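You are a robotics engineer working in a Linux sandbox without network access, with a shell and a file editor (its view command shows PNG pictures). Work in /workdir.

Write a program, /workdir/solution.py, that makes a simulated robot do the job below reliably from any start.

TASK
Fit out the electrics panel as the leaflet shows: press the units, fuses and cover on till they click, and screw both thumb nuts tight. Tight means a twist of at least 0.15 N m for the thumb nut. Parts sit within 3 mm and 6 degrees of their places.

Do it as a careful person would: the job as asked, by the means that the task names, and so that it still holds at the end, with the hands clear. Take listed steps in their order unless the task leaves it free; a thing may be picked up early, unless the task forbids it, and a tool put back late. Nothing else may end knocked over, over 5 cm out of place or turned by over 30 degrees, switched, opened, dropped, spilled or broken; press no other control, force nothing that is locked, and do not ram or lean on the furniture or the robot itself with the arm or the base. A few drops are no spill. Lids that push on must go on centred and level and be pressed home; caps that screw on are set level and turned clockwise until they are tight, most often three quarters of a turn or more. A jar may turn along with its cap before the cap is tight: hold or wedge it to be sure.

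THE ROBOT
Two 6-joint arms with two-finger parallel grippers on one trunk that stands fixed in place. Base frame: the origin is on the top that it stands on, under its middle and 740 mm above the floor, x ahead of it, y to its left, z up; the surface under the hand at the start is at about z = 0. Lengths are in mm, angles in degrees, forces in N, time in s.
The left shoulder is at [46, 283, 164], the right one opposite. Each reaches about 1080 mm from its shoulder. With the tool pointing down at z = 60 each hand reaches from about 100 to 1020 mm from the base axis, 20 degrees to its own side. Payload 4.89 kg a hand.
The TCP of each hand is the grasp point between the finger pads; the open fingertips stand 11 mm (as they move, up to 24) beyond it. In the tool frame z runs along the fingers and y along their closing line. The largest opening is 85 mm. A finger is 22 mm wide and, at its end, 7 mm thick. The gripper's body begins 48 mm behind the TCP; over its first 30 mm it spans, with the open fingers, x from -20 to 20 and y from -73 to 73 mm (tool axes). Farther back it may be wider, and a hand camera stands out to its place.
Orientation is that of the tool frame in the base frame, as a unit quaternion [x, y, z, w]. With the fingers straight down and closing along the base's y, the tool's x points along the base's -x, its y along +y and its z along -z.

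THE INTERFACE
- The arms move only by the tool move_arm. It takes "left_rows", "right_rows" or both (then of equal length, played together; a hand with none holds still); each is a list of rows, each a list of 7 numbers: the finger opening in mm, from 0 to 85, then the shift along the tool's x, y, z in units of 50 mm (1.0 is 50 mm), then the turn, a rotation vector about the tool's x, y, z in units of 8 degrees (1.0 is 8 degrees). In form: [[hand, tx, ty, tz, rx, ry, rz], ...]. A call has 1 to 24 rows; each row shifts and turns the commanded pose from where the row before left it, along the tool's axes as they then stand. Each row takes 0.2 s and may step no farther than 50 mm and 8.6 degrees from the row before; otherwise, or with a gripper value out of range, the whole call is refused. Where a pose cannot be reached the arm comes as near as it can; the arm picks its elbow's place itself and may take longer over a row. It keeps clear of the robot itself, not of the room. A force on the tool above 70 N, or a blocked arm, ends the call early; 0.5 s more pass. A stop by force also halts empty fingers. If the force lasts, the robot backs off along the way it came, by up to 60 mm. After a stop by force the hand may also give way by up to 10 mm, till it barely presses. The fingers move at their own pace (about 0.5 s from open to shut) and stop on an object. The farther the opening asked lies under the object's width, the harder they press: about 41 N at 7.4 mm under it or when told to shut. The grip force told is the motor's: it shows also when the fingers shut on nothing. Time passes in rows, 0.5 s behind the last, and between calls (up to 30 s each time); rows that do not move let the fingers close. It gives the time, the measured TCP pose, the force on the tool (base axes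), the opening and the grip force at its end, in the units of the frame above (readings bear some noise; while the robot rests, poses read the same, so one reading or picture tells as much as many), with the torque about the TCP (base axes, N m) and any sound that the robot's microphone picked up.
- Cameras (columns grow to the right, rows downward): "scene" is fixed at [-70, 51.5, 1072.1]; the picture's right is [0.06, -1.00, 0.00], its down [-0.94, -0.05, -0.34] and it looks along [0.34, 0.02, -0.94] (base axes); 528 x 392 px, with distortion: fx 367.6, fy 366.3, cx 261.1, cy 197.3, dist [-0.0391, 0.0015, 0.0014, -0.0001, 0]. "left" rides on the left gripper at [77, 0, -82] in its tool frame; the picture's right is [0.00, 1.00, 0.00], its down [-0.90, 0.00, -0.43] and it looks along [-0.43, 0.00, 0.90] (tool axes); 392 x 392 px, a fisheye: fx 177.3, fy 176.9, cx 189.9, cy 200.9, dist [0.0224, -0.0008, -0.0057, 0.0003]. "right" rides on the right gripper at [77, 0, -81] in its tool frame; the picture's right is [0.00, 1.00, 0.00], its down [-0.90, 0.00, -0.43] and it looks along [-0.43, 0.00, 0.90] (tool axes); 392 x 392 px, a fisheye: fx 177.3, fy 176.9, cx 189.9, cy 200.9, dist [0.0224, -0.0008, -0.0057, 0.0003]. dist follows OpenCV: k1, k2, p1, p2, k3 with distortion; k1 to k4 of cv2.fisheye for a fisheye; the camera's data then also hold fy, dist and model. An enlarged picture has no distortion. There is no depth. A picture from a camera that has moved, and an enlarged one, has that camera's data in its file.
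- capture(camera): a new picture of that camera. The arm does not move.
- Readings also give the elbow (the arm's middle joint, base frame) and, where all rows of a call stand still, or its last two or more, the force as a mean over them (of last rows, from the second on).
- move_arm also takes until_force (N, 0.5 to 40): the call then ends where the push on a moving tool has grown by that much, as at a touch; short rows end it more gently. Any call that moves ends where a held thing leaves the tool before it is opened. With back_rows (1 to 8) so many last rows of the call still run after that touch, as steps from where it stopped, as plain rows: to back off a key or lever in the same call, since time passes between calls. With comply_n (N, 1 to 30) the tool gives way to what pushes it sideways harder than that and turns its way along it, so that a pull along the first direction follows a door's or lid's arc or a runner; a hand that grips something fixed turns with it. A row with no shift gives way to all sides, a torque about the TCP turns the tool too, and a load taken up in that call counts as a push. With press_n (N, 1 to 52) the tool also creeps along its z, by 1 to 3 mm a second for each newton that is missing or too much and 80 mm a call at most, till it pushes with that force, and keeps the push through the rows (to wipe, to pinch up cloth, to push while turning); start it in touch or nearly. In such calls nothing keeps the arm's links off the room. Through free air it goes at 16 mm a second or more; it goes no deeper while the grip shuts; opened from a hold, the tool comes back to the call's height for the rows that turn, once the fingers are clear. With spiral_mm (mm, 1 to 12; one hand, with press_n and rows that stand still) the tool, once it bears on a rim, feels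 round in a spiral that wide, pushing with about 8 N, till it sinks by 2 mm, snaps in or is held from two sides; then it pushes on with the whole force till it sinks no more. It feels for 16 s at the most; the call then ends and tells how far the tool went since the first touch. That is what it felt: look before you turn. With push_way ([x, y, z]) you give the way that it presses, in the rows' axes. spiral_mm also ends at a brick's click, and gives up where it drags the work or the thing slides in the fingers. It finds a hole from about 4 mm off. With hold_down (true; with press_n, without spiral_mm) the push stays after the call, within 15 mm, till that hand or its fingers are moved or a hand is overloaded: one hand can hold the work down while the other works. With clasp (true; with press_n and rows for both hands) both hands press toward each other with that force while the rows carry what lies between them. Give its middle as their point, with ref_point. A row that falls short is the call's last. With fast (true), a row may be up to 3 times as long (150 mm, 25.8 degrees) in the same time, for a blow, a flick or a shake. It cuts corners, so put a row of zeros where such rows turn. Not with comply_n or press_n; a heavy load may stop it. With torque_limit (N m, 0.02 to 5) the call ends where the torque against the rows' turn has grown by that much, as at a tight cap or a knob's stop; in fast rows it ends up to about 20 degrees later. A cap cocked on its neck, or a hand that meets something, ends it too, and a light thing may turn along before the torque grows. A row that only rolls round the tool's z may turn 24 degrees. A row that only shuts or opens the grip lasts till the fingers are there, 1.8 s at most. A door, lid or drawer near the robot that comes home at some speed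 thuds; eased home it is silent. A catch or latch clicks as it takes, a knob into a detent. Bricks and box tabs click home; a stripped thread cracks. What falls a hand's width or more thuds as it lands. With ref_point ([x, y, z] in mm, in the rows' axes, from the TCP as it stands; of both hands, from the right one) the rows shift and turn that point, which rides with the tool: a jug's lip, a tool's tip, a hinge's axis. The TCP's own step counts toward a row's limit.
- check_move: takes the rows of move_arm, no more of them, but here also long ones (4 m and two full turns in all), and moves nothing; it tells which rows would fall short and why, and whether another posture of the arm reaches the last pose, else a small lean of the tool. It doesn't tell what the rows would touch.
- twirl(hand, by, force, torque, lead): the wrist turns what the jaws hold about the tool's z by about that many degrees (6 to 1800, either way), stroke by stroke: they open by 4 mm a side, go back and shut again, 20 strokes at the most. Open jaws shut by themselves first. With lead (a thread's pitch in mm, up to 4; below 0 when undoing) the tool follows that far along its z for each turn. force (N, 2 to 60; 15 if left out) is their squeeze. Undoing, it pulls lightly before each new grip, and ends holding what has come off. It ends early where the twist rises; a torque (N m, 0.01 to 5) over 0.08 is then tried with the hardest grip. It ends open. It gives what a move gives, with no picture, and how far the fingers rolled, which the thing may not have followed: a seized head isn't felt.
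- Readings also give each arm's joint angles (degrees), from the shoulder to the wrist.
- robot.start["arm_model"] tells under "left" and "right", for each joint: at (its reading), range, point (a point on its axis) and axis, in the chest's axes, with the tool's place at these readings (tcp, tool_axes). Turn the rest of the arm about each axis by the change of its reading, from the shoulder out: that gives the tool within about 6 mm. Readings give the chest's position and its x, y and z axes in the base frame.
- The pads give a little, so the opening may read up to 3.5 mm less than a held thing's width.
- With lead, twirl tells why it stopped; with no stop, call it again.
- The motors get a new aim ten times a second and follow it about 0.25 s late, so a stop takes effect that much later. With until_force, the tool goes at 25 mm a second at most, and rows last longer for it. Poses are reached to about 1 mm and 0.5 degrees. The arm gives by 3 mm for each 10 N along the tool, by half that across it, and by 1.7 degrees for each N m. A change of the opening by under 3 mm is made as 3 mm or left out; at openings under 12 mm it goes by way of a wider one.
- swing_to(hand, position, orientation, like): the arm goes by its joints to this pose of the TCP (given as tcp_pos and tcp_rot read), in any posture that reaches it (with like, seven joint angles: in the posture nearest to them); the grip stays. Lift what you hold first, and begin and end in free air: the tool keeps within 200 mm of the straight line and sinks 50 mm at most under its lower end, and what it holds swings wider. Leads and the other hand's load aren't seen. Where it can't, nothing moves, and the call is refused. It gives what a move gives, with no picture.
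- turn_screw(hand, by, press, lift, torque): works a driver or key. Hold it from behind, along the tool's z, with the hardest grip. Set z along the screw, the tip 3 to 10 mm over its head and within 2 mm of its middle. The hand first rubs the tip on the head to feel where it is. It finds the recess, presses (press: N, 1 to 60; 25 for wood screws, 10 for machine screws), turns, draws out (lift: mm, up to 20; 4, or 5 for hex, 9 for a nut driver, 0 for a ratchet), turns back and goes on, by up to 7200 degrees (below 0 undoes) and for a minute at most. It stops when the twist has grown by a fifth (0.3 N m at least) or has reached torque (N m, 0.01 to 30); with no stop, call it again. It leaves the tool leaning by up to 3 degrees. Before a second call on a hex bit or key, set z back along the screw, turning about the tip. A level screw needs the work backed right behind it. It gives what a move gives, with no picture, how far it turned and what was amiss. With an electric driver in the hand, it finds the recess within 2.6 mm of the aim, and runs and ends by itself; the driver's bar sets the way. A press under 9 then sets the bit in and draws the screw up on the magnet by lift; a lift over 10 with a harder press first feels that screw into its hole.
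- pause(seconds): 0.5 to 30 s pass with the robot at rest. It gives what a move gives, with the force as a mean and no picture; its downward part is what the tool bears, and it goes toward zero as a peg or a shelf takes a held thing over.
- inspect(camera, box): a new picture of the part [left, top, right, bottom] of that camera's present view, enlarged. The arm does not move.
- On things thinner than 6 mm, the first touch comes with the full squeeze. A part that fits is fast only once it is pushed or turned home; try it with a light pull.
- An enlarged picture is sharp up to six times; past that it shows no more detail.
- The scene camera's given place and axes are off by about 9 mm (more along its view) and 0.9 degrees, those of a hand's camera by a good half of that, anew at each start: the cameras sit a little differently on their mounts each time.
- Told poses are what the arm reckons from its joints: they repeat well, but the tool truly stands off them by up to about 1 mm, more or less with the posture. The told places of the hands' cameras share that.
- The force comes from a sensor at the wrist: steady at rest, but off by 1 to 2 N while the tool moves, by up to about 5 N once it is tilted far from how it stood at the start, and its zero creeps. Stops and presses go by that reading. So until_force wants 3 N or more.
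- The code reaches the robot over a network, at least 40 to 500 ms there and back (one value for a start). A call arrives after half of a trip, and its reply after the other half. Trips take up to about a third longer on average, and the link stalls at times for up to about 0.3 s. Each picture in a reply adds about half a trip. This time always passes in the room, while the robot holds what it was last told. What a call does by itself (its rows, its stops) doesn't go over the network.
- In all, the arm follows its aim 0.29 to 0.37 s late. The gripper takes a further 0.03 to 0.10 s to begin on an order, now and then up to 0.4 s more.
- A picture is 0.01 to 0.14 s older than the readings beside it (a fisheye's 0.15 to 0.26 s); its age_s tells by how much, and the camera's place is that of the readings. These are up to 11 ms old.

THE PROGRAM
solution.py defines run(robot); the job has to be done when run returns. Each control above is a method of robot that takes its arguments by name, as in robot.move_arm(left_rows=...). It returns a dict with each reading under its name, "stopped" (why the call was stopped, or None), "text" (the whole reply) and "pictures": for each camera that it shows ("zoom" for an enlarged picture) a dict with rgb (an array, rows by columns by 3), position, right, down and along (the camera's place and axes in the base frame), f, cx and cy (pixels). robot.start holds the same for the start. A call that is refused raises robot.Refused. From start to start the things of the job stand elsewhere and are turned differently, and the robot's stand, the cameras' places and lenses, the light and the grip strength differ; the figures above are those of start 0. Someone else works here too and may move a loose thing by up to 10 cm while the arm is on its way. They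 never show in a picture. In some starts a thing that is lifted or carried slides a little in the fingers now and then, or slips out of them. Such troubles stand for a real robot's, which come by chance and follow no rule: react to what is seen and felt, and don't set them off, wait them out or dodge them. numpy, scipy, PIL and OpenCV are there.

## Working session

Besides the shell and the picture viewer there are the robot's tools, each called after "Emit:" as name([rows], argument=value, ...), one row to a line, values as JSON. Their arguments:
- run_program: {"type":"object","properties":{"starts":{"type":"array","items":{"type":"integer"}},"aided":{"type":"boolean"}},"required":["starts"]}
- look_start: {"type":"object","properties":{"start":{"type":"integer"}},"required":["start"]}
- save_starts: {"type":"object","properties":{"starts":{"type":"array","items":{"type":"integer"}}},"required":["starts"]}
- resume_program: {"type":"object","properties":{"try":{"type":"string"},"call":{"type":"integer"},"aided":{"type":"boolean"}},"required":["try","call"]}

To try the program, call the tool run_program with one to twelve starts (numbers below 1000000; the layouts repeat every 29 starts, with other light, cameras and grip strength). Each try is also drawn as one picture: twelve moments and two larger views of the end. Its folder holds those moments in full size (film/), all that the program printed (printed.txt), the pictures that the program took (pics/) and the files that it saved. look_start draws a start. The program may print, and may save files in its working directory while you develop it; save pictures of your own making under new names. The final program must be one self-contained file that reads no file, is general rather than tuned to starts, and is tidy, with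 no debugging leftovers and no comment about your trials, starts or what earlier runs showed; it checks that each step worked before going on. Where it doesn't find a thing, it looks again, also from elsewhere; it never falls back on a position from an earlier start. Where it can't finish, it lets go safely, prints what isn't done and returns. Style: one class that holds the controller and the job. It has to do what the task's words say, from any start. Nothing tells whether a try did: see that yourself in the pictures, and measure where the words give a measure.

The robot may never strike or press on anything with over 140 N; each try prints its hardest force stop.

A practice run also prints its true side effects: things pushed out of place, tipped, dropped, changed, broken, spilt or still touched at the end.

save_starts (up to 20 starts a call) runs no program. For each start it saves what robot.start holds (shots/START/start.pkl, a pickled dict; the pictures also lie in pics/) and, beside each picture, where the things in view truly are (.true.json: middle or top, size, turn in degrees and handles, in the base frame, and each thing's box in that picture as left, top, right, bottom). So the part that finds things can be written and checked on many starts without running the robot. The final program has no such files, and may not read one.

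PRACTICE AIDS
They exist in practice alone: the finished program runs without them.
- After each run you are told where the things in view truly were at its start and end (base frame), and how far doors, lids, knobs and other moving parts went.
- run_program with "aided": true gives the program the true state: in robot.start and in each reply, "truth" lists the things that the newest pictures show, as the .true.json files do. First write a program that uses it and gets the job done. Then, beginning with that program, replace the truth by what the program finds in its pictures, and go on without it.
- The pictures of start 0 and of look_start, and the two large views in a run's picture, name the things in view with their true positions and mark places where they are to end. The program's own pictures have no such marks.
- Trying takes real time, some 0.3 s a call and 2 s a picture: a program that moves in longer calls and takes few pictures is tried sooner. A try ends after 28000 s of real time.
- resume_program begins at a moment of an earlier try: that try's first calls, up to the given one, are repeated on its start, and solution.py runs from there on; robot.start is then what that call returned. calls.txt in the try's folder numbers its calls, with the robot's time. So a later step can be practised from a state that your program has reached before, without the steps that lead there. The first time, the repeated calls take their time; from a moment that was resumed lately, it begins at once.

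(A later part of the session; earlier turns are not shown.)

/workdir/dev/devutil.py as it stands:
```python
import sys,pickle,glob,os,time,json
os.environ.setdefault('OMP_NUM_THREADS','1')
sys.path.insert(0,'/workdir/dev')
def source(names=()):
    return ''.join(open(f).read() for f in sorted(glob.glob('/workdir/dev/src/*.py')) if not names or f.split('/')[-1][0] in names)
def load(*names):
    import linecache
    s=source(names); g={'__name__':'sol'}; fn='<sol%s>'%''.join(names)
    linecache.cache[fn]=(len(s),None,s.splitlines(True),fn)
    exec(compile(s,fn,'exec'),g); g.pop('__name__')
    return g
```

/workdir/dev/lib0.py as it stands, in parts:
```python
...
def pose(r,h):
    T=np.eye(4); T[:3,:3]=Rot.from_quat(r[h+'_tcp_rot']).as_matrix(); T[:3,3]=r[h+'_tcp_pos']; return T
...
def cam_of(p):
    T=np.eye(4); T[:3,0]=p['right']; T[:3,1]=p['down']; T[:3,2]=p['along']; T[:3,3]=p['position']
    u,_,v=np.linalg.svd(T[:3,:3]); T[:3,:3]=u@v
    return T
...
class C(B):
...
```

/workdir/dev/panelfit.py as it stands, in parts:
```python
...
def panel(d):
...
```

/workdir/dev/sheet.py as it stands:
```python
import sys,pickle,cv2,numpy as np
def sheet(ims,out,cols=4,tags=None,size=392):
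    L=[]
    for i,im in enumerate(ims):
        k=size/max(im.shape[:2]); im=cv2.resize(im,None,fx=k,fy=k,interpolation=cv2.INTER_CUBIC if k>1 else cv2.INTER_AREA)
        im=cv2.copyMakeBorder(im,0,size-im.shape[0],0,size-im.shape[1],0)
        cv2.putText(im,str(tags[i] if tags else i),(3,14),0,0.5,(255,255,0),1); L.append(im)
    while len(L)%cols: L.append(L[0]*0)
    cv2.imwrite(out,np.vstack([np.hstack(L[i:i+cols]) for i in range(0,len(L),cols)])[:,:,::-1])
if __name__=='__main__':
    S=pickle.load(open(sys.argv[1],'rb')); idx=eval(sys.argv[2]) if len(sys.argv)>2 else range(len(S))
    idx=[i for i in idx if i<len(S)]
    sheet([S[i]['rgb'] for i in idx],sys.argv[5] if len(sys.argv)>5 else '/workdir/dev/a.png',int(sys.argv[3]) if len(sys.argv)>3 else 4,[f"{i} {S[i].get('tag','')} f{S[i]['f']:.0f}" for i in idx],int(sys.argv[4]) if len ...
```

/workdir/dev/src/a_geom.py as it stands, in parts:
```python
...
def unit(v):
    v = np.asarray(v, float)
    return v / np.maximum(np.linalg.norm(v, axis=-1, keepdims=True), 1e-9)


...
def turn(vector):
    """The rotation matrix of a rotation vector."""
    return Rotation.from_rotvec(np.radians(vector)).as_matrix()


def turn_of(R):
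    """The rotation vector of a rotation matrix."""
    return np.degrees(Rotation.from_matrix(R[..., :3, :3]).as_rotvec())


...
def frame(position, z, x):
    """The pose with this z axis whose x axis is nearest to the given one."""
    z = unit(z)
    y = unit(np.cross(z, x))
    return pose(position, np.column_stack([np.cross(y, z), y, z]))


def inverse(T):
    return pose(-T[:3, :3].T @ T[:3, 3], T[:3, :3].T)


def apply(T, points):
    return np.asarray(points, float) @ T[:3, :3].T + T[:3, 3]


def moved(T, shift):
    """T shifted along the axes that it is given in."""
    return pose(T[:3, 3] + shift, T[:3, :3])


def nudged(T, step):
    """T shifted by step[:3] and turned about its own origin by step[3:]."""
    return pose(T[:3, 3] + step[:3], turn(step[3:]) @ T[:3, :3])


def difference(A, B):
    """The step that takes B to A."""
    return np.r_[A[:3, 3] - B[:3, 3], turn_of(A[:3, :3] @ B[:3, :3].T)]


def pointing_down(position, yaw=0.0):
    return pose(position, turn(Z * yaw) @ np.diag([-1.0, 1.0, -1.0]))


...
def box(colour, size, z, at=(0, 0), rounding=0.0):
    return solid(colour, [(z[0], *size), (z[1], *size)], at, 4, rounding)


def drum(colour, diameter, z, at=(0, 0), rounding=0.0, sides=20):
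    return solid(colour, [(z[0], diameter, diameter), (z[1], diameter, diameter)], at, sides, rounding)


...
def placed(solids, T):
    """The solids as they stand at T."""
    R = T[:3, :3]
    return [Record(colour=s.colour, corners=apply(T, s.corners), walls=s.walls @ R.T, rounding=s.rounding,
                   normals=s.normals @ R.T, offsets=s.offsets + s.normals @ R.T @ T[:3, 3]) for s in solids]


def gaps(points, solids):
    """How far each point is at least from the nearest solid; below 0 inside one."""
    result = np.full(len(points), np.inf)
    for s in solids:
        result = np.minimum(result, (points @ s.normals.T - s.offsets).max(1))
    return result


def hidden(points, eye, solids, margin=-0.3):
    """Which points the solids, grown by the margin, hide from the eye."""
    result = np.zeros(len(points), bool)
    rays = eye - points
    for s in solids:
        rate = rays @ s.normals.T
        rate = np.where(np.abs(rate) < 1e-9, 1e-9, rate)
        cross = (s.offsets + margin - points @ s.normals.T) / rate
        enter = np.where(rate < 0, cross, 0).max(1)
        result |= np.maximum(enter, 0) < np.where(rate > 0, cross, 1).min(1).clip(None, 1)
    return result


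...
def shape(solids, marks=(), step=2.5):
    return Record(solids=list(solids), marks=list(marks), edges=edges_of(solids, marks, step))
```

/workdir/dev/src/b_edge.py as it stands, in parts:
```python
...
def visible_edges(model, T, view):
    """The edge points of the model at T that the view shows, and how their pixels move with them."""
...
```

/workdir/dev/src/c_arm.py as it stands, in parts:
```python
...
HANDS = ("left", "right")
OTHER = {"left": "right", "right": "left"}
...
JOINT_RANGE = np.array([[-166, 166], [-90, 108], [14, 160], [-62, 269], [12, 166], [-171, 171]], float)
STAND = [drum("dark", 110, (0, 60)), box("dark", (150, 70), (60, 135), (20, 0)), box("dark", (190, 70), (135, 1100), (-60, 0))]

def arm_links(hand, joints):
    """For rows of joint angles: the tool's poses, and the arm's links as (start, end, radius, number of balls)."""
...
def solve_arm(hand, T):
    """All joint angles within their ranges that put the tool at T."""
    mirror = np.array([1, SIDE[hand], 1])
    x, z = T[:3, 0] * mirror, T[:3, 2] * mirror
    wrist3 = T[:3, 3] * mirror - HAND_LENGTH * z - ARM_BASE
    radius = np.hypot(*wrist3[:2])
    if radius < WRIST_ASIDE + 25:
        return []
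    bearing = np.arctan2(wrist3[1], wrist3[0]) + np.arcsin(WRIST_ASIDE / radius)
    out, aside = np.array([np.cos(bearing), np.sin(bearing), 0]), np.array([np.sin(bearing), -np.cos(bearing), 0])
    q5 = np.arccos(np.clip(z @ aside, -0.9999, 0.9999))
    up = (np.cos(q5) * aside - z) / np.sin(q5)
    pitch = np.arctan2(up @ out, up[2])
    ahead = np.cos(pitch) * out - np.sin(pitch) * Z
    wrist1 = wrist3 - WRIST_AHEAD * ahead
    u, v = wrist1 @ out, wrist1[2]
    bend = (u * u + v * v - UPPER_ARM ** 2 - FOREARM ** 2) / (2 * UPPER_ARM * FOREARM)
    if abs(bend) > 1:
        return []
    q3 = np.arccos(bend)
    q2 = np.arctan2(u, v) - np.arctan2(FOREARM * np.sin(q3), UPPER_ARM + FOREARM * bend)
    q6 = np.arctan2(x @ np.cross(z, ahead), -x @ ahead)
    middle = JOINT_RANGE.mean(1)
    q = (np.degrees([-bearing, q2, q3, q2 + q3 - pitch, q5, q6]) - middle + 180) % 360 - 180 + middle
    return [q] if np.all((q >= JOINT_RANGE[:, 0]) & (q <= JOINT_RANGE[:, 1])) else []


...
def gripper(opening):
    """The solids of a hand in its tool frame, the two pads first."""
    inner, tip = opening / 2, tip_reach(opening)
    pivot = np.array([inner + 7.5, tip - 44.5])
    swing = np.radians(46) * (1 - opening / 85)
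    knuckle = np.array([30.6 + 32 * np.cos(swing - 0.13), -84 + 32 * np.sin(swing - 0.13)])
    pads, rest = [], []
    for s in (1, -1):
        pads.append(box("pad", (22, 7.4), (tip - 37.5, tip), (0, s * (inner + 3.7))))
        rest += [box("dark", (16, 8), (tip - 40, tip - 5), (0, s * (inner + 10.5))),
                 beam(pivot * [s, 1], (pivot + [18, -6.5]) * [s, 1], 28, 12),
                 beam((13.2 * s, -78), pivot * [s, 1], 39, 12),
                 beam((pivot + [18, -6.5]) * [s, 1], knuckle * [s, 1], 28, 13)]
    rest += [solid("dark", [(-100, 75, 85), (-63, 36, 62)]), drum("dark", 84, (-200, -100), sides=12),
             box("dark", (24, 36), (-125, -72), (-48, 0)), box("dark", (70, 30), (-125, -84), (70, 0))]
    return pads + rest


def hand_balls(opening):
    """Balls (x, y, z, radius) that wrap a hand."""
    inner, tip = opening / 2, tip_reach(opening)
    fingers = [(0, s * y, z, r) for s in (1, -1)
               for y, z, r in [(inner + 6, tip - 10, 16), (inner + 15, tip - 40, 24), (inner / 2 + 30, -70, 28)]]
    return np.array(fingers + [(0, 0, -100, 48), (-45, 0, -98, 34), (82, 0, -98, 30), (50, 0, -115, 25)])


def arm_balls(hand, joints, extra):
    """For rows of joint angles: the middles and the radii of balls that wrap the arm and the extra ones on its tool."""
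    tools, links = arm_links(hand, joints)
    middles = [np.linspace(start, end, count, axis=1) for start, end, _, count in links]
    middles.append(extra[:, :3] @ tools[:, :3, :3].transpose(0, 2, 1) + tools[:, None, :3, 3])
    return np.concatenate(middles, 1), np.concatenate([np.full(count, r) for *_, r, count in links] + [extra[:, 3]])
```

View /workdir/dev/a.png

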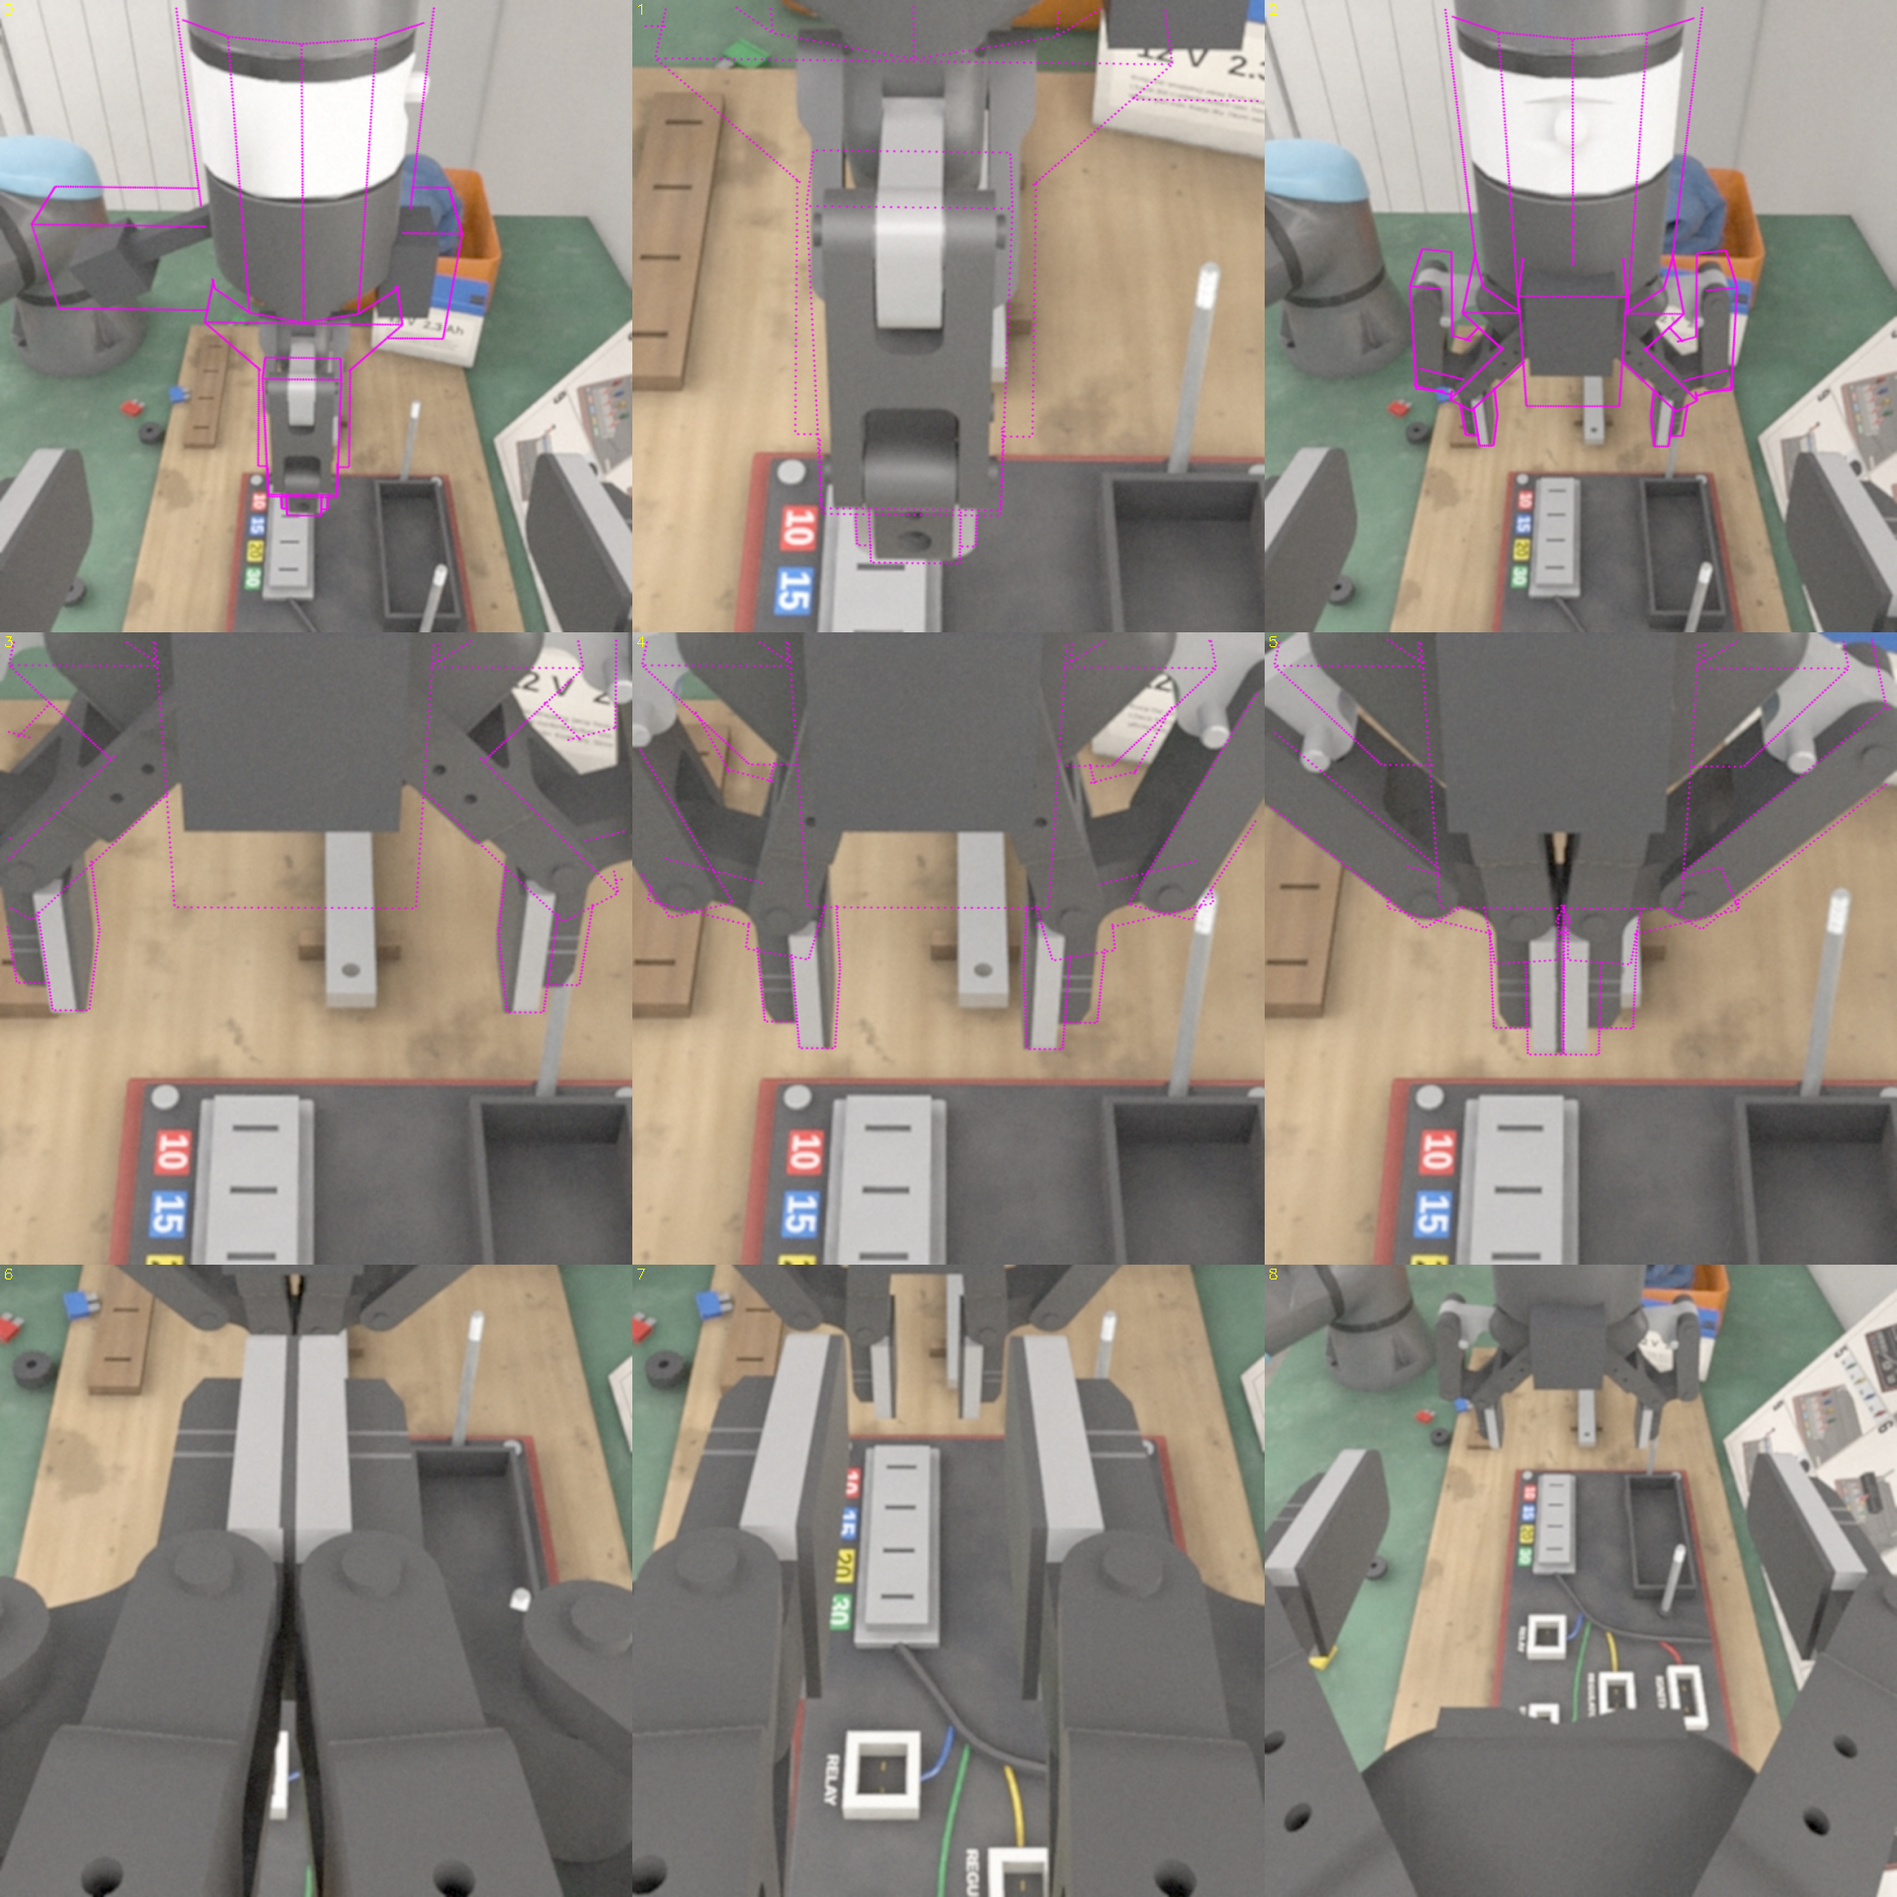

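```bash
cd /workdir/dev; sed -i 's/box("dark", (24, 36), (-125, -72), (-48, 0)), box("dark", (70, 30), (-125, -84), (70, 0))/box("dark", (18, 35), (-128, -82), (-45, 0)), box("dark", (66, 30), (-122, -80), (68, 0))/' src/c_arm.py
cat > t_stand.py <<'E'
from devutil import *
globals().update(load('a','b','c'))
from lib0 import cam_of
from sheet import sheet
np.set_printoptions(suppress=True,precision=1,linewidth=200)
S=pickle.load(open('/workdir/runs/008_start0/shots.pkl','rb')); S2=pickle.load(open('/workdir/runs/009_start0/shots.pkl','rb'))
he={'right':np.array([1.31,3.52,-10.27,-.51,.11,-.45]),'left':np.array([-5.54,1.04,-7.73,.09,-.09,-.1])}
ims=[]
for s in [S[1],S[3],S2[1],S2[3]]:
    x=he[s['hand']]; v=Record(rgb=s['rgb'],f=s['f'],centre=np.array([s['cx'],s['cy']]),camera=cam_of(s)@pose(x[:3],turn(x[3:])),screens=[])
    print(s['f'],v.camera[:3,3])
    im=cv2.resize((255*(s['rgb']/255.)**.7).astype(np.uint8),None,fx=2,fy=2,interpolation=cv2.INTER_CUBIC)
    m=visible_edges(shape(STAND,step=3),np.eye(4),v)
    for p in m.uv: cv2.circle(im,tuple(np.round(((p+.5)*2-.5)*16).astype(int)),12,(255,0,255),-1,cv2.LINE_AA,4)
    ims.append(im)
sheet(ims,'a.png',2,size=560)
s=S[58]; C=cam_of(s); r=C[:3,:3]@np.array([(196-s['cx'])/s['f'],(216/640*392-s['cy'])/s['f'],1]); print('table edge',C[:3,3]-r*C[2,3]/r[2])
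for n in range(29):
    T={}
    for c in ['scene','left','right']:
        for t in json.load(open(f'/workdir/shots/{n}/pics/000_{c}.true.json'))['things']:
            if 'centre' in t: T[(t['name'],tuple(t['centre']))]=t
    o=[]
    for t in T.values():
        p=np.array(t['centre'][:2]); d=[np.linalg.norm(p-b) for b in([60,420],[60,-420],[0,0])]
        if min(d[:2])<255 or d[2]<150: o.append('%s%s %d'%(t['name'][:7],p.astype(int),min(d)))
    print(n,'; '.join(o))
E
python3 t_stand.py
```

```text
299.5 [ 279.1 -101.3  241. ]
187.9 [ 130.8 -229.4  220.9]
91.4 [218.9 -59.2 313.3]
91.4 [ 178.4 -206.   313. ]
table edge [332.2 720.1   0. ]
0 thumb n[171 259] 195; red bla[145 300] 147; blue bl[194 308] 174; yellow [110  14] 110; green b[241 440] 182
1 red bla[276 411] 216; blue bl[174 229] 222; green b[136 317] 128
2 thumb n[147 325] 128; yellow [179 300] 169; fuse co[ 155 -246] 198
3 thumb n[142 236] 201; fuse co[ 233 -410] 173
4 thumb n[128 186] 225; green b[131 221] 211; fuse co[ 233 -310] 205
5 thumb n[260 361] 208; blue bl[124 273] 160
6 thumb n[167 213] 233; green b[141 335] 117; fuse co[ 233 -310] 205
7 thumb n[179 367] 130; thumb n[158 272] 177; red bla[138 211] 223
8 thumb n[295 342] 247; thumb n[165 250] 199; blue bl[138 247] 189; yellow [255 319] 219; fuse co[ 233 -310] 205
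9 thumb n[180 320] 156; red bla[126 200] 229; blue bl[209 232] 239
10 thumb n[139 248] 189; blue bl[164 355] 122; fuse co[ 203 -215] 249; flasher[ 305 -447] 246
11 thumb n[169 287] 171; thumb n[208 337] 169; blue bl[250 317] 216; fuse co[ 233 -310] 205
12 thumb n[138 264] 174; blue bl[178 381] 124; yellow [174 419] 114; fuse co[ 233 -260] 235
13 thumb n[192 254] 212; blue bl[212 436] 152; green b[239 411] 179
14 thumb n[204 335] 167; red bla[142 293] 151; blue bl[158 368] 110; green b[131  49] 139; fuse co[ 128 -201] 229
15 thumb n[157 262] 185; red bla[155 210] 230; fuse co[ 233 -310] 205
16 thumb n[101  87] 133; blue bl[222 369] 169; yellow [212 271] 212
17 blue bl[167 242] 207; fuse co[ 222 -247] 237
18 thumb n[241 338] 198; yellow [159 367] 112; fuse co[ 233 -310] 205
19 thumb n[229 456] 172; thumb n[139 185] 231; blue bl[188 231] 228; yellow [123 262] 170; green b[151 259] 184
20 red bla[128 263] 171; yellow [157 298] 155; fuse co[ 124 -209] 220
21 thumb n[186 437] 127; blue bl[265 340] 220; yellow [ 96 208] 215
22 fuse co[ 200 -238] 229
23 thumb n[155 243] 200; green b[107 -54] 119; fuse co[ 226 -354] 178
24 thumb n[172 320] 150; red bla[137 -28] 139; blue bl[173 230] 221; green b[191 282] 190; fuse co[ 233 -310] 205
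25 thumb n[172 324] 147; thumb n[132 211] 221; red bla[165 381] 112; yellow [127 182] 221; green b[191 256] 209
26 thumb n[143 288] 155; blue bl[169 204] 241
27 thumb n[137 269] 169; green b[225 316] 195; fuse co[ 154 -206] 233
28 thumb n[172 258] 196; yellow [248 405] 188
```

View /workdir/dev/a.png

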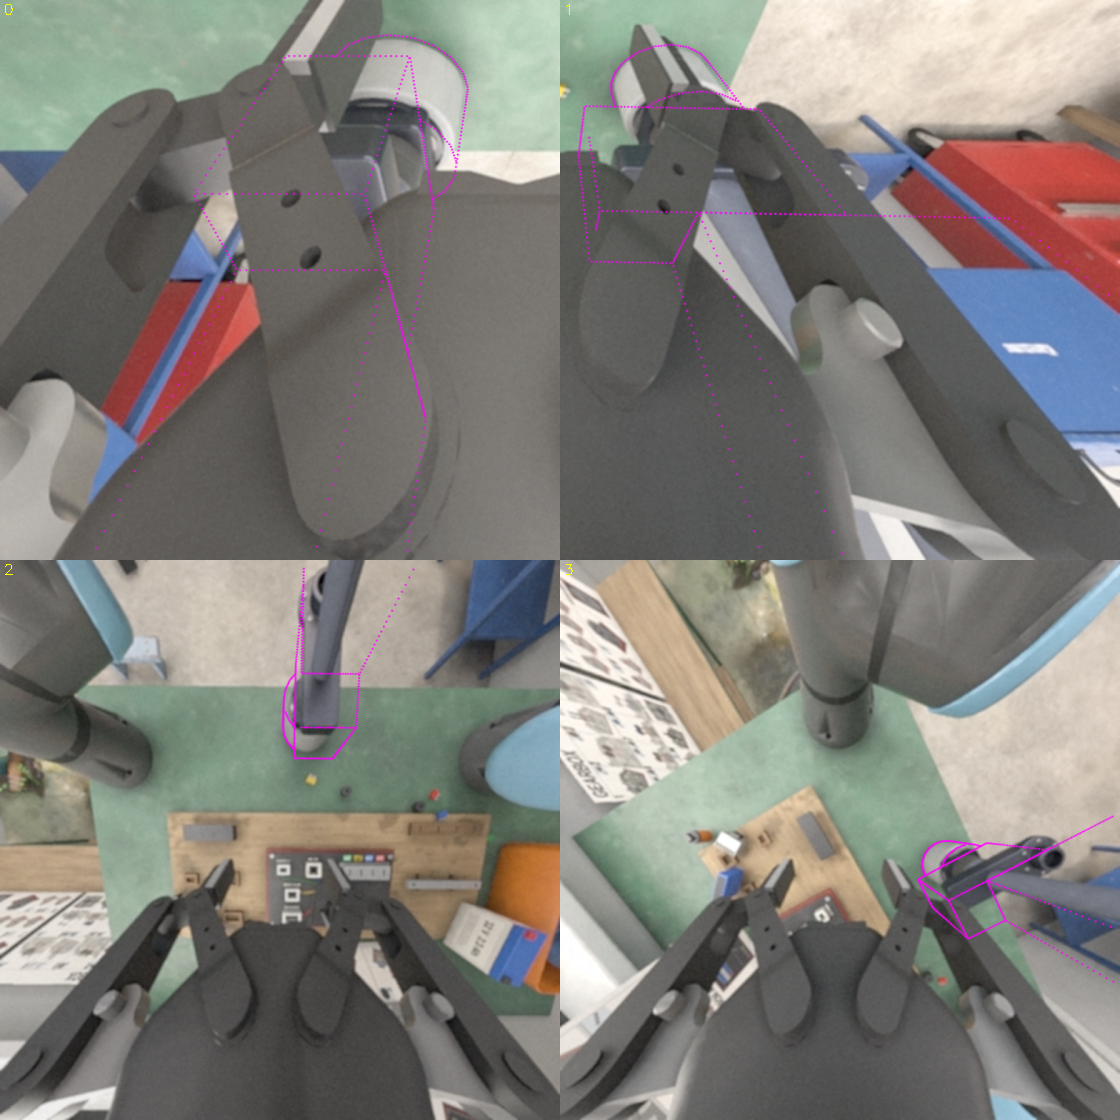

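```bash
cd /workdir/dev; python3 - <<'E'
s=open('src/c_arm.py').read()
s=s.replace('''STAND = [drum("dark", 110, (0, 60)), box("dark", (150, 70), (60, 135), (20, 0)), box("dark", (190, 70), (135, 1100), (-60, 0))]''',
'''STAND = [drum("dark", 112, (0, 55), sides=12), box("dark", (200, 60), (55, 140), (-40, 0)),
         box("dark", (240, 70), (140, 1100), (-75, 0))]''')
s=s.replace('"""All joint angles within their ranges that put the tool at T."""','"""The joint angles that put the tool at T, elbow up; None if there are none within their ranges."""')
s=s.replace("return []","return None").replace("return [q] if np.all((q >= JOINT_RANGE[:, 0]) & (q <= JOINT_RANGE[:, 1])) else []","return q if np.all((q >= JOINT_RANGE[:, 0]) & (q <= JOINT_RANGE[:, 1])) else None")
open('src/c_arm.py','w').write(s)
s=open('src/a_geom.py').read()
a=s.index("    result = np.full(len(points), np.inf)"); b=s.index("def hidden")
s=s[:a]+'''    if not solids:
        return np.full(points.shape[:-1], np.inf)
    firsts = np.cumsum([0] + [len(s.offsets) for s in solids[:-1]])
    heights = points @ np.vstack([s.normals for s in solids]).T - np.concatenate([s.offsets for s in solids])
    return np.maximum.reduceat(heights, firsts, axis=-1).min(-1)


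'''+s[b:]
s=s.replace('''def pointing_down(''','''def between(A, B, share):
    return nudged(A, difference(B, A) * share)


def backed(T, distance):
    """The tool's pose that far back along its fingers."""
    return moved(T, -distance * T[:3, 2])


def pointing_down(''')
open('src/a_geom.py','w').write(s)
E
cat > src/m_move.py <<'E'


class PanelFitter:
    """Fits out the electrics panel. A step that fails raises RuntimeError and is tried again."""

    def __init__(self, robot):
        self.robot = robot
        self.reading = robot.start
        self.random = np.random.default_rng(0)
        self.aim = {hand: self.tool(hand) for hand in HANDS}
        self.jaws = {hand: 85.0 for hand in HANDS}
        self.held = {hand: None for hand in HANDS}
        self.lens = {hand: robot.start["pictures"][hand] for hand in HANDS}
        self.told_mount = {hand: inverse(self.tool(hand)) @ camera_pose(self.lens[hand]) for hand in HANDS}
        self.mount = dict(self.told_mount)
        self.fixtures = {"room": ROOM + STAND, "unseen": UNSEEN}
        self.parts = {}

    # ------------------------------------------------------------------------
    # Readings and plain moves
    # ------------------------------------------------------------------------

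    def tool(self, hand):
        return pose(self.reading[hand + "_tcp_pos"], Rotation.from_quat(self.reading[hand + "_tcp_rot"]).as_matrix())

    def joints(self, hand):
        return np.delete(np.array(self.reading[hand + "_joint angles"], float), 2)

    def opening(self, hand):
        return self.reading[hand + "_opening"]

    def force(self, hand):
        return np.array(self.reading.get(hand + "_mean force") or self.reading[hand + "_contact_force"], float)

    def call(self, control, **arguments):
        try:
            self.reading = getattr(self.robot, control)(**arguments)
        except self.robot.Refused as refusal:
            raise RuntimeError(f"{control} was refused: {refusal}") from refusal
        return self.reading

    def take_aim(self, hand):
        """After a call that ended by feel, the aim is where the tool would spring to without its load."""
        T = self.tool(hand)
        self.aim[hand] = moved(T, -T[:3, :3] @ (self.force(hand) @ T[:3, :3] * [0.15, 0.15, 0.3]))

    def follow(self, hand, poses, **options):
        """Plays the poses as rows. Returns why that stopped, or None."""
        for first in range(0, len(poses), 24):
            some = poses[first:first + 24]
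            steps = [inverse(A) @ B for A, B in zip([self.aim[hand]] + some, some)]
            rows = [np.r_[self.jaws[hand], step[:3, 3] / 50, turn_of(step) / 8].tolist() for step in steps]
            stopped = self.call("move_arm", **{hand + "_rows": rows}, **options)["stopped"]
            self.aim[hand] = some[-1]
            if stopped or "press_n" in options:
                self.take_aim(hand)
            if stopped:
                return stopped
        return None

    def line(self, A, B, step=48.0):
        change = difference(B, A)
        count = int(max(np.linalg.norm(change[:3]) / step, np.linalg.norm(change[3:]) / min(8.0, step / 3))) + 1
        return [nudged(A, change * (i + 1) / count) for i in range(count)]

    def travel(self, hand, poses, exact):
        """Moves through free air. If it has to be exact, what is left over at the end is made up for."""
        goal = poses[-1]
        for _ in range(3):
            stopped = self.follow(hand, poses + [goal] * (exact < 2))
            if stopped:
                raise RuntimeError(f"the {hand} hand was stopped: {stopped}")
            miss = difference(goal, self.tool(hand))
            if max(np.linalg.norm(miss[:3]), np.linalg.norm(miss[3:])) <= exact:
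                return
            self.aim[hand] = self.tool(hand)
            poses = self.line(self.aim[hand], goal)
        if np.linalg.norm(miss[:3]) > exact + 4:
            raise RuntimeError(f"the {hand} hand falls short")

    def slide(self, hand, T, step=48.0, exact=4.0):
        self.travel(hand, self.line(self.aim[hand], T, step), exact)

    def rest(self, hand, rows=2):
        self.follow(hand, [self.aim[hand]] * rows)

    def grip(self, hand, opening):
        self.jaws[hand] = float(np.clip(opening, 0, 85))
        self.rest(hand, 1)
        return self.opening(hand)

    def feel(self, hand, T, force=4.0, step=2.0):
        """Goes toward T till it touches something. Tells whether it did."""
        return self.follow(hand, self.line(self.aim[hand], T, step), until_force=force) is not None

    # ------------------------------------------------------------------------
    # Keeping clear of things
    # ------------------------------------------------------------------------

    def obstacles(self, but=None):
        solids = [s for group in self.fixtures.values() for s in group]
        for part in self.parts.values():
            if part.pose is not None and part is not but and not part.hand:
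                solids += placed(part.shape.solids, part.pose)
        return solids

    def load_balls(self, hand):
        balls, part = hand_balls(self.opening(hand)), self.held[hand]
        if part:
            balls = np.vstack([balls, np.c_[apply(part.in_hand, part.balls[:, :3]), part.balls[:, 3]]])
        return balls

    def room(self, hand, joints, solids, other=None, bare=False):
        """For rows of joint angles: the least gap between the arm and the solids, itself and the other arm."""
        extra = np.zeros((0, 4)) if bare else self.load_balls(hand)
        middles, radii = arm_balls(hand, joints, extra)
        least = (gaps(middles[:, FIXED_BALLS:], solids) - radii[FIXED_BALLS:]).min(1)
        pairs = [(slice(WRIST_BALLS, None), middles[:, :TRUNK_BALLS], radii[:TRUNK_BALLS])]
        if other is not None:
            pairs.append((slice(None), *arm_balls(OTHER[hand], other, self.load_balls(OTHER[hand]))))
        for mine, theirs, their_radii in pairs:
            apart = np.linalg.norm(middles[:, mine, None] - theirs[:, None], axis=-1)
            least = np.minimum(least, (apart - radii[mine, None] - their_radii).min((1, 2)))
        return least

    def route(self, hand, goal):
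        """Joint angles along a clear way to the goal: straight, over the top, or by a detour."""
        start, solids, other = self.joints(hand), self.obstacles(), self.joints(OTHER[hand])
        ends = self.room(hand, [start, goal], solids, other)

        def clear(corners):
            way = np.vstack([np.linspace(a, b, int(np.abs((b - a) * JOINT_SWING).max() / 12) + 2)
                             for a, b in zip(corners, corners[1:])])
            tools = arm_links(hand, way)[0][:, :3, 3]
            margin = np.minimum(*(end - 2 + np.linalg.norm(tools - at, axis=1) / 8
                                  for end, at in zip(ends, tools[[0, -1]]))).clip(None, 22)
            fine = all((self.room(hand, way[i::4], solids, other) >= margin[i::4]).all()
                       for i in range(min(4, len(way))))
            return way if fine else None

        def raised(q, height):
            T = arm_links(hand, q)[0][0]
            q_up = solve_arm(hand, moved(T, Z * max(height - T[2, 3], 0)))
            return q if q_up is None else q_up

        tries = [[start, goal]] + [[start, raised(start, h), raised(goal, h), goal] for h in (130, 220, 330, 450)]
        for spread in np.linspace(5, 45, 150):
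            ups = [raised(q, self.random.uniform(0, 400)) for q in (start, goal)]
            detour = ups[0] + (ups[1] - ups[0]) * self.random.random(6) + self.random.normal(0, spread, 6)
            tries.append([start, ups[0], detour.clip(*JOINT_RANGE.T), ups[1], goal])
        return next((way for way in map(clear, tries) if way is not None), None)

    def go(self, hand, T, opening=None, exact=4.0):
        """Takes the tool to T by a clear way; the other arm makes room if it has to."""
        goal = solve_arm(hand, T)
        if goal is None:
            raise RuntimeError(f"the {hand} hand cannot reach there")
        way = self.route(hand, goal)
        if way is None:
            raise RuntimeError(f"there is no clear way for the {hand} hand")
        if opening is not None:
            self.jaws[hand] = float(np.clip(opening, 0, 85))
        poses, last = [], self.aim[hand]
        tools = list(arm_links(hand, way)[0][:-1]) + [T]
        for here, ahead in zip(tools, tools[1:]):
            if len(self.line(last, ahead)) > 1:
                poses += self.line(last, here)
                last = here
        self.travel(hand, poses + self.line(last, T), exact)

    # ------------------------------------------------------------------------
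    # Pictures
    # ------------------------------------------------------------------------

    def look(self, hand, point, radius):
        """An enlarged picture, from where the hand is, of a ball round the point."""
        lens, camera = self.lens[hand], self.tool(hand) @ self.mount[hand]
        ray = apply(inverse(camera), point)
        middle = fisheye_pixel(lens, ray)
        half = max(16.0, lens["f"] * np.arctan(radius / np.linalg.norm(ray)))
        middle = middle.clip(half, lens["rgb"].shape[0] - half)
        window = [int(round(v)) for v in np.r_[middle - half, middle + half]]
        picture = self.robot.inspect(camera=hand, box=window)["pictures"]["zoom"]
        tool = camera_pose(picture) @ inverse(self.told_mount[hand])
        return Record(rgb=picture["rgb"], f=picture["f"], centre=np.array([picture["cx"], picture["cy"]]),
                      hand=hand, tool=tool, camera=tool @ self.mount[hand], tones={},
                      screens=placed(gripper(self.opening(hand))[:-1], tool))
E
cat >> src/c_arm.py <<'E'


def camera_pose(picture):
    return frame(picture["position"], picture["along"], picture["right"])


def fisheye_pixel(lens, ray):
    angle = np.arctan2(np.hypot(*ray[:2]), ray[2])
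    radius = angle * (1 + sum(k * angle ** (2 * i + 2) for i, k in enumerate(lens["dist"])))
    return np.array([lens["cx"], lens["cy"]]) + radius * unit(ray[:2]) * [lens["f"], lens["fy"]]
E
python3 - <<'E'
s=open('/workdir/dev/src/c_arm.py').read()
s=s.replace('''STAND = [''','''JOINT_SWING = np.array([12.0, 12.0, 8.0, 5.0, 4.0, 3.0])  # mm that a degree of each joint moves the hand
FIXED_BALLS, TRUNK_BALLS, WRIST_BALLS = 7, 16, 32  # where base and shoulder end, the upper arm ends, the wrist begins
ROOM = [box("mat", (3000, 3000), (-50, 0)), box("wall", (3000, 100), (0, 2000), (0, 800)),
        box("wall", (100, 3000), (0, 2000), (830, 0))]
UNSEEN = [box("dark", (800, 1400), (0, 160), (600, 0)), box("dark", (500, 1000), (0, 275), (750, 0))]
STAND = [''',1)
open('/workdir/dev/src/c_arm.py','w').write(s)
E
python3 - <<'E'
import json,numpy as np
for n in range(29):
    T={}
    for c in ['scene','left','right']:
        for t in json.load(open(f'/workdir/shots/{n}/pics/000_{c}.true.json'))['things']:
            if 'centre' in t: T[t['name']]=t
    p=np.array(T['electrics panel']['centre'])
    print(n,p[:2],[(k[:12],(np.array(t['centre'])-p)[:2].astype(int).tolist(),t['yaw']) for k,t in T.items() if any(w in k for w in('leaflet','basket'))],[k for k in T if n==0])
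E
```

```text
0 [363.  55.] [('electrics le', [254, -3], -88.0)] ['bike battery', 'battery clamp bar', 'thumb nut', 'red blade fuse', 'blue blade fuse', 'yellow blade fuse', 'green blade fuse', 'fuse cover', 'ignition unit', 'finned regulator', 'starter relay', 'flasher can', 'electrics leaflet', 'electrics panel', 'electrics board']
1 [363.  55.] [('electrics le', [264, 3], -91.0)] []
2 [363. -45.] [('electrics le', [262, -10], -90.0)] []
3 [ 363. -145.] [('electrics le', [254, -17], -90.0)] []
4 [363. -45.] [('electrics le', [263, 8], -92.0)] []Traceback (most recent call last):
  File "<stdin>", line 7, in <module>
KeyError: 'electrics panel'
```

```bash
cd /workdir; python3 - <<'E'
import json,numpy as np
for n in range(29):
    T={}
    for c in ['scene','left','right']:
        for t in json.load(open(f'/workdir/shots/{n}/pics/000_{c}.true.json'))['things']:
            if 'centre' in t: T[t['name']]=t
    p=np.array(T['electrics panel']['centre']) if 'electrics panel' in T else np.array(T['electrics board']['centre'])+[20,0,0] if 'electrics board' in T else np.zeros(3)
    l=T.get('electrics leaflet')
    print(n,p[:2],l and ((np.array(l['centre'])-p)[:2],l['yaw']),[(k[:5],(np.array(t['centre'])-p)[:2].astype(int).tolist()) for k,t in T.items() if t['centre'][0]-p[0]>110 and k.split()[-1] in('unit','regulator','relay','can','battery')])
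E
python3 - <<'E'
import cv2,numpy as np
ims=[cv2.imread(f'/workdir/shots/{n}/pics/000_scene.png')[30:330,:] for n in (2,3,5,7,12,16,19,21,23)]
cv2.imwrite('/workdir/dev/a.png',np.vstack([np.hstack(ims[i:i+3]) for i in(0,3,6)]))
E
```

```text
0 [363.  55.] (array([254.,  -3.]), -88.0) []
1 [363.  55.] (array([264.,   3.]), -91.0) [('bike ', [113, 292]), ('finne', [131, -311])]
2 [363. -45.] (array([262., -10.]), -90.0) []
3 [ 363. -145.] (array([254., -17.]), -90.0) [('finne', [151, -292])]
4 [363. -45.] (array([263.,   8.]), -92.0) [('ignit', [122, -246]), ('finne', [153, -344])]
5 [0. 0.] (array([619.,  44.]), -88.0) [('bike ', [473, 344]), ('ignit', [508, -148]), ('finne', [521, -255]), ('start', [393, -166]), ('flash', [457, -444])]
6 [363. -45.] (array([255.,   0.]), -90.0) [('bike ', [123, 271]), ('ignit', [118, -220]), ('flash', [248, -289])]
7 [363.   5.] (array([262., -35.]), -88.0) []
8 [363. -45.] (array([257.,  16.]), -91.0) []
9 [313. -45.] (array([263.,  31.]), -92.0) [('bike ', [116, 288]), ('ignit', [124, -200]), ('finne', [148, -297])]
10 [363. -45.] (array([257.,  12.]), -90.0) [('ignit', [120, -239])]
11 [363. -45.] (array([255.,   0.]), -90.0) [('bike ', [133, 312]), ('flash', [120, -432])]
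12 [363.   5.] (array([255.,   0.]), -90.0) [('bike ', [149, 276]), ('ignit', [131, -194]), ('finne', [144, -311])]
13 [363.  55.] (array([266.,  11.]), -89.0) [('ignit', [119, -203])]
14 [363. -45.] (array([270.,  58.]), -90.0) [('ignit', [118, -267])]
15 [363. -45.] (array([269.,   4.]), -91.0) [('start', [116, -268])]
16 [0. 0.] (array([578., -22.]), -91.0) [('bike ', [520, 326]), ('ignit', [435, -217]), ('finne', [465, -284]), ('start', [339, -208]), ('flash', [307, -352])]
17 [363. -45.] (array([262.,  41.]), -91.0) []
18 [363. -45.] (array([259.,   1.]), -89.0) [('bike ', [164, 305]), ('start', [125, -218])]
19 [363.  55.] (array([255.,   0.]), -90.0) [('bike ', [157, 325]), ('start', [120, -244])]
20 [363. -45.] (array([265., -29.]), -89.0) []
21 [0. 0.] (array([620.,  54.]), -87.0) [('bike ', [435, 350]), ('ignit', [455, -115]), ('finne', [378, -240]), ('start', [486, -196]), ('flash', [554, -298])]
22 [363. -45.] (array([253.,  19.]), -89.0) [('flash', [117, -410])]
23 [ 363. -145.] (array([271.,   8.]), -89.0) [('ignit', [122, -224])]
24 [363. -45.] (array([267.,  -1.]), -89.0) [('bike ', [111, 307]), ('finne', [120, -323])]
25 [363.  55.] (array([255.,   0.]), -90.0) []
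26 [363.   5.] (array([258., -24.]), -92.0) [('bike ', [155, 295]), ('ignit', [128, -286]), ('flash', [164, -329])]
27 [363. -45.] (array([261.,  -4.]), -91.0) [('bike ', [127, 312]), ('ignit', [150, -271])]
28 [0. 0.] (array([615.,  65.]), -90.0) [('bike ', [456, 343]), ('ignit', [498, -188]), ('finne', [405, -293]), ('start', [379, -177]), ('flash', [623, -226])]
```

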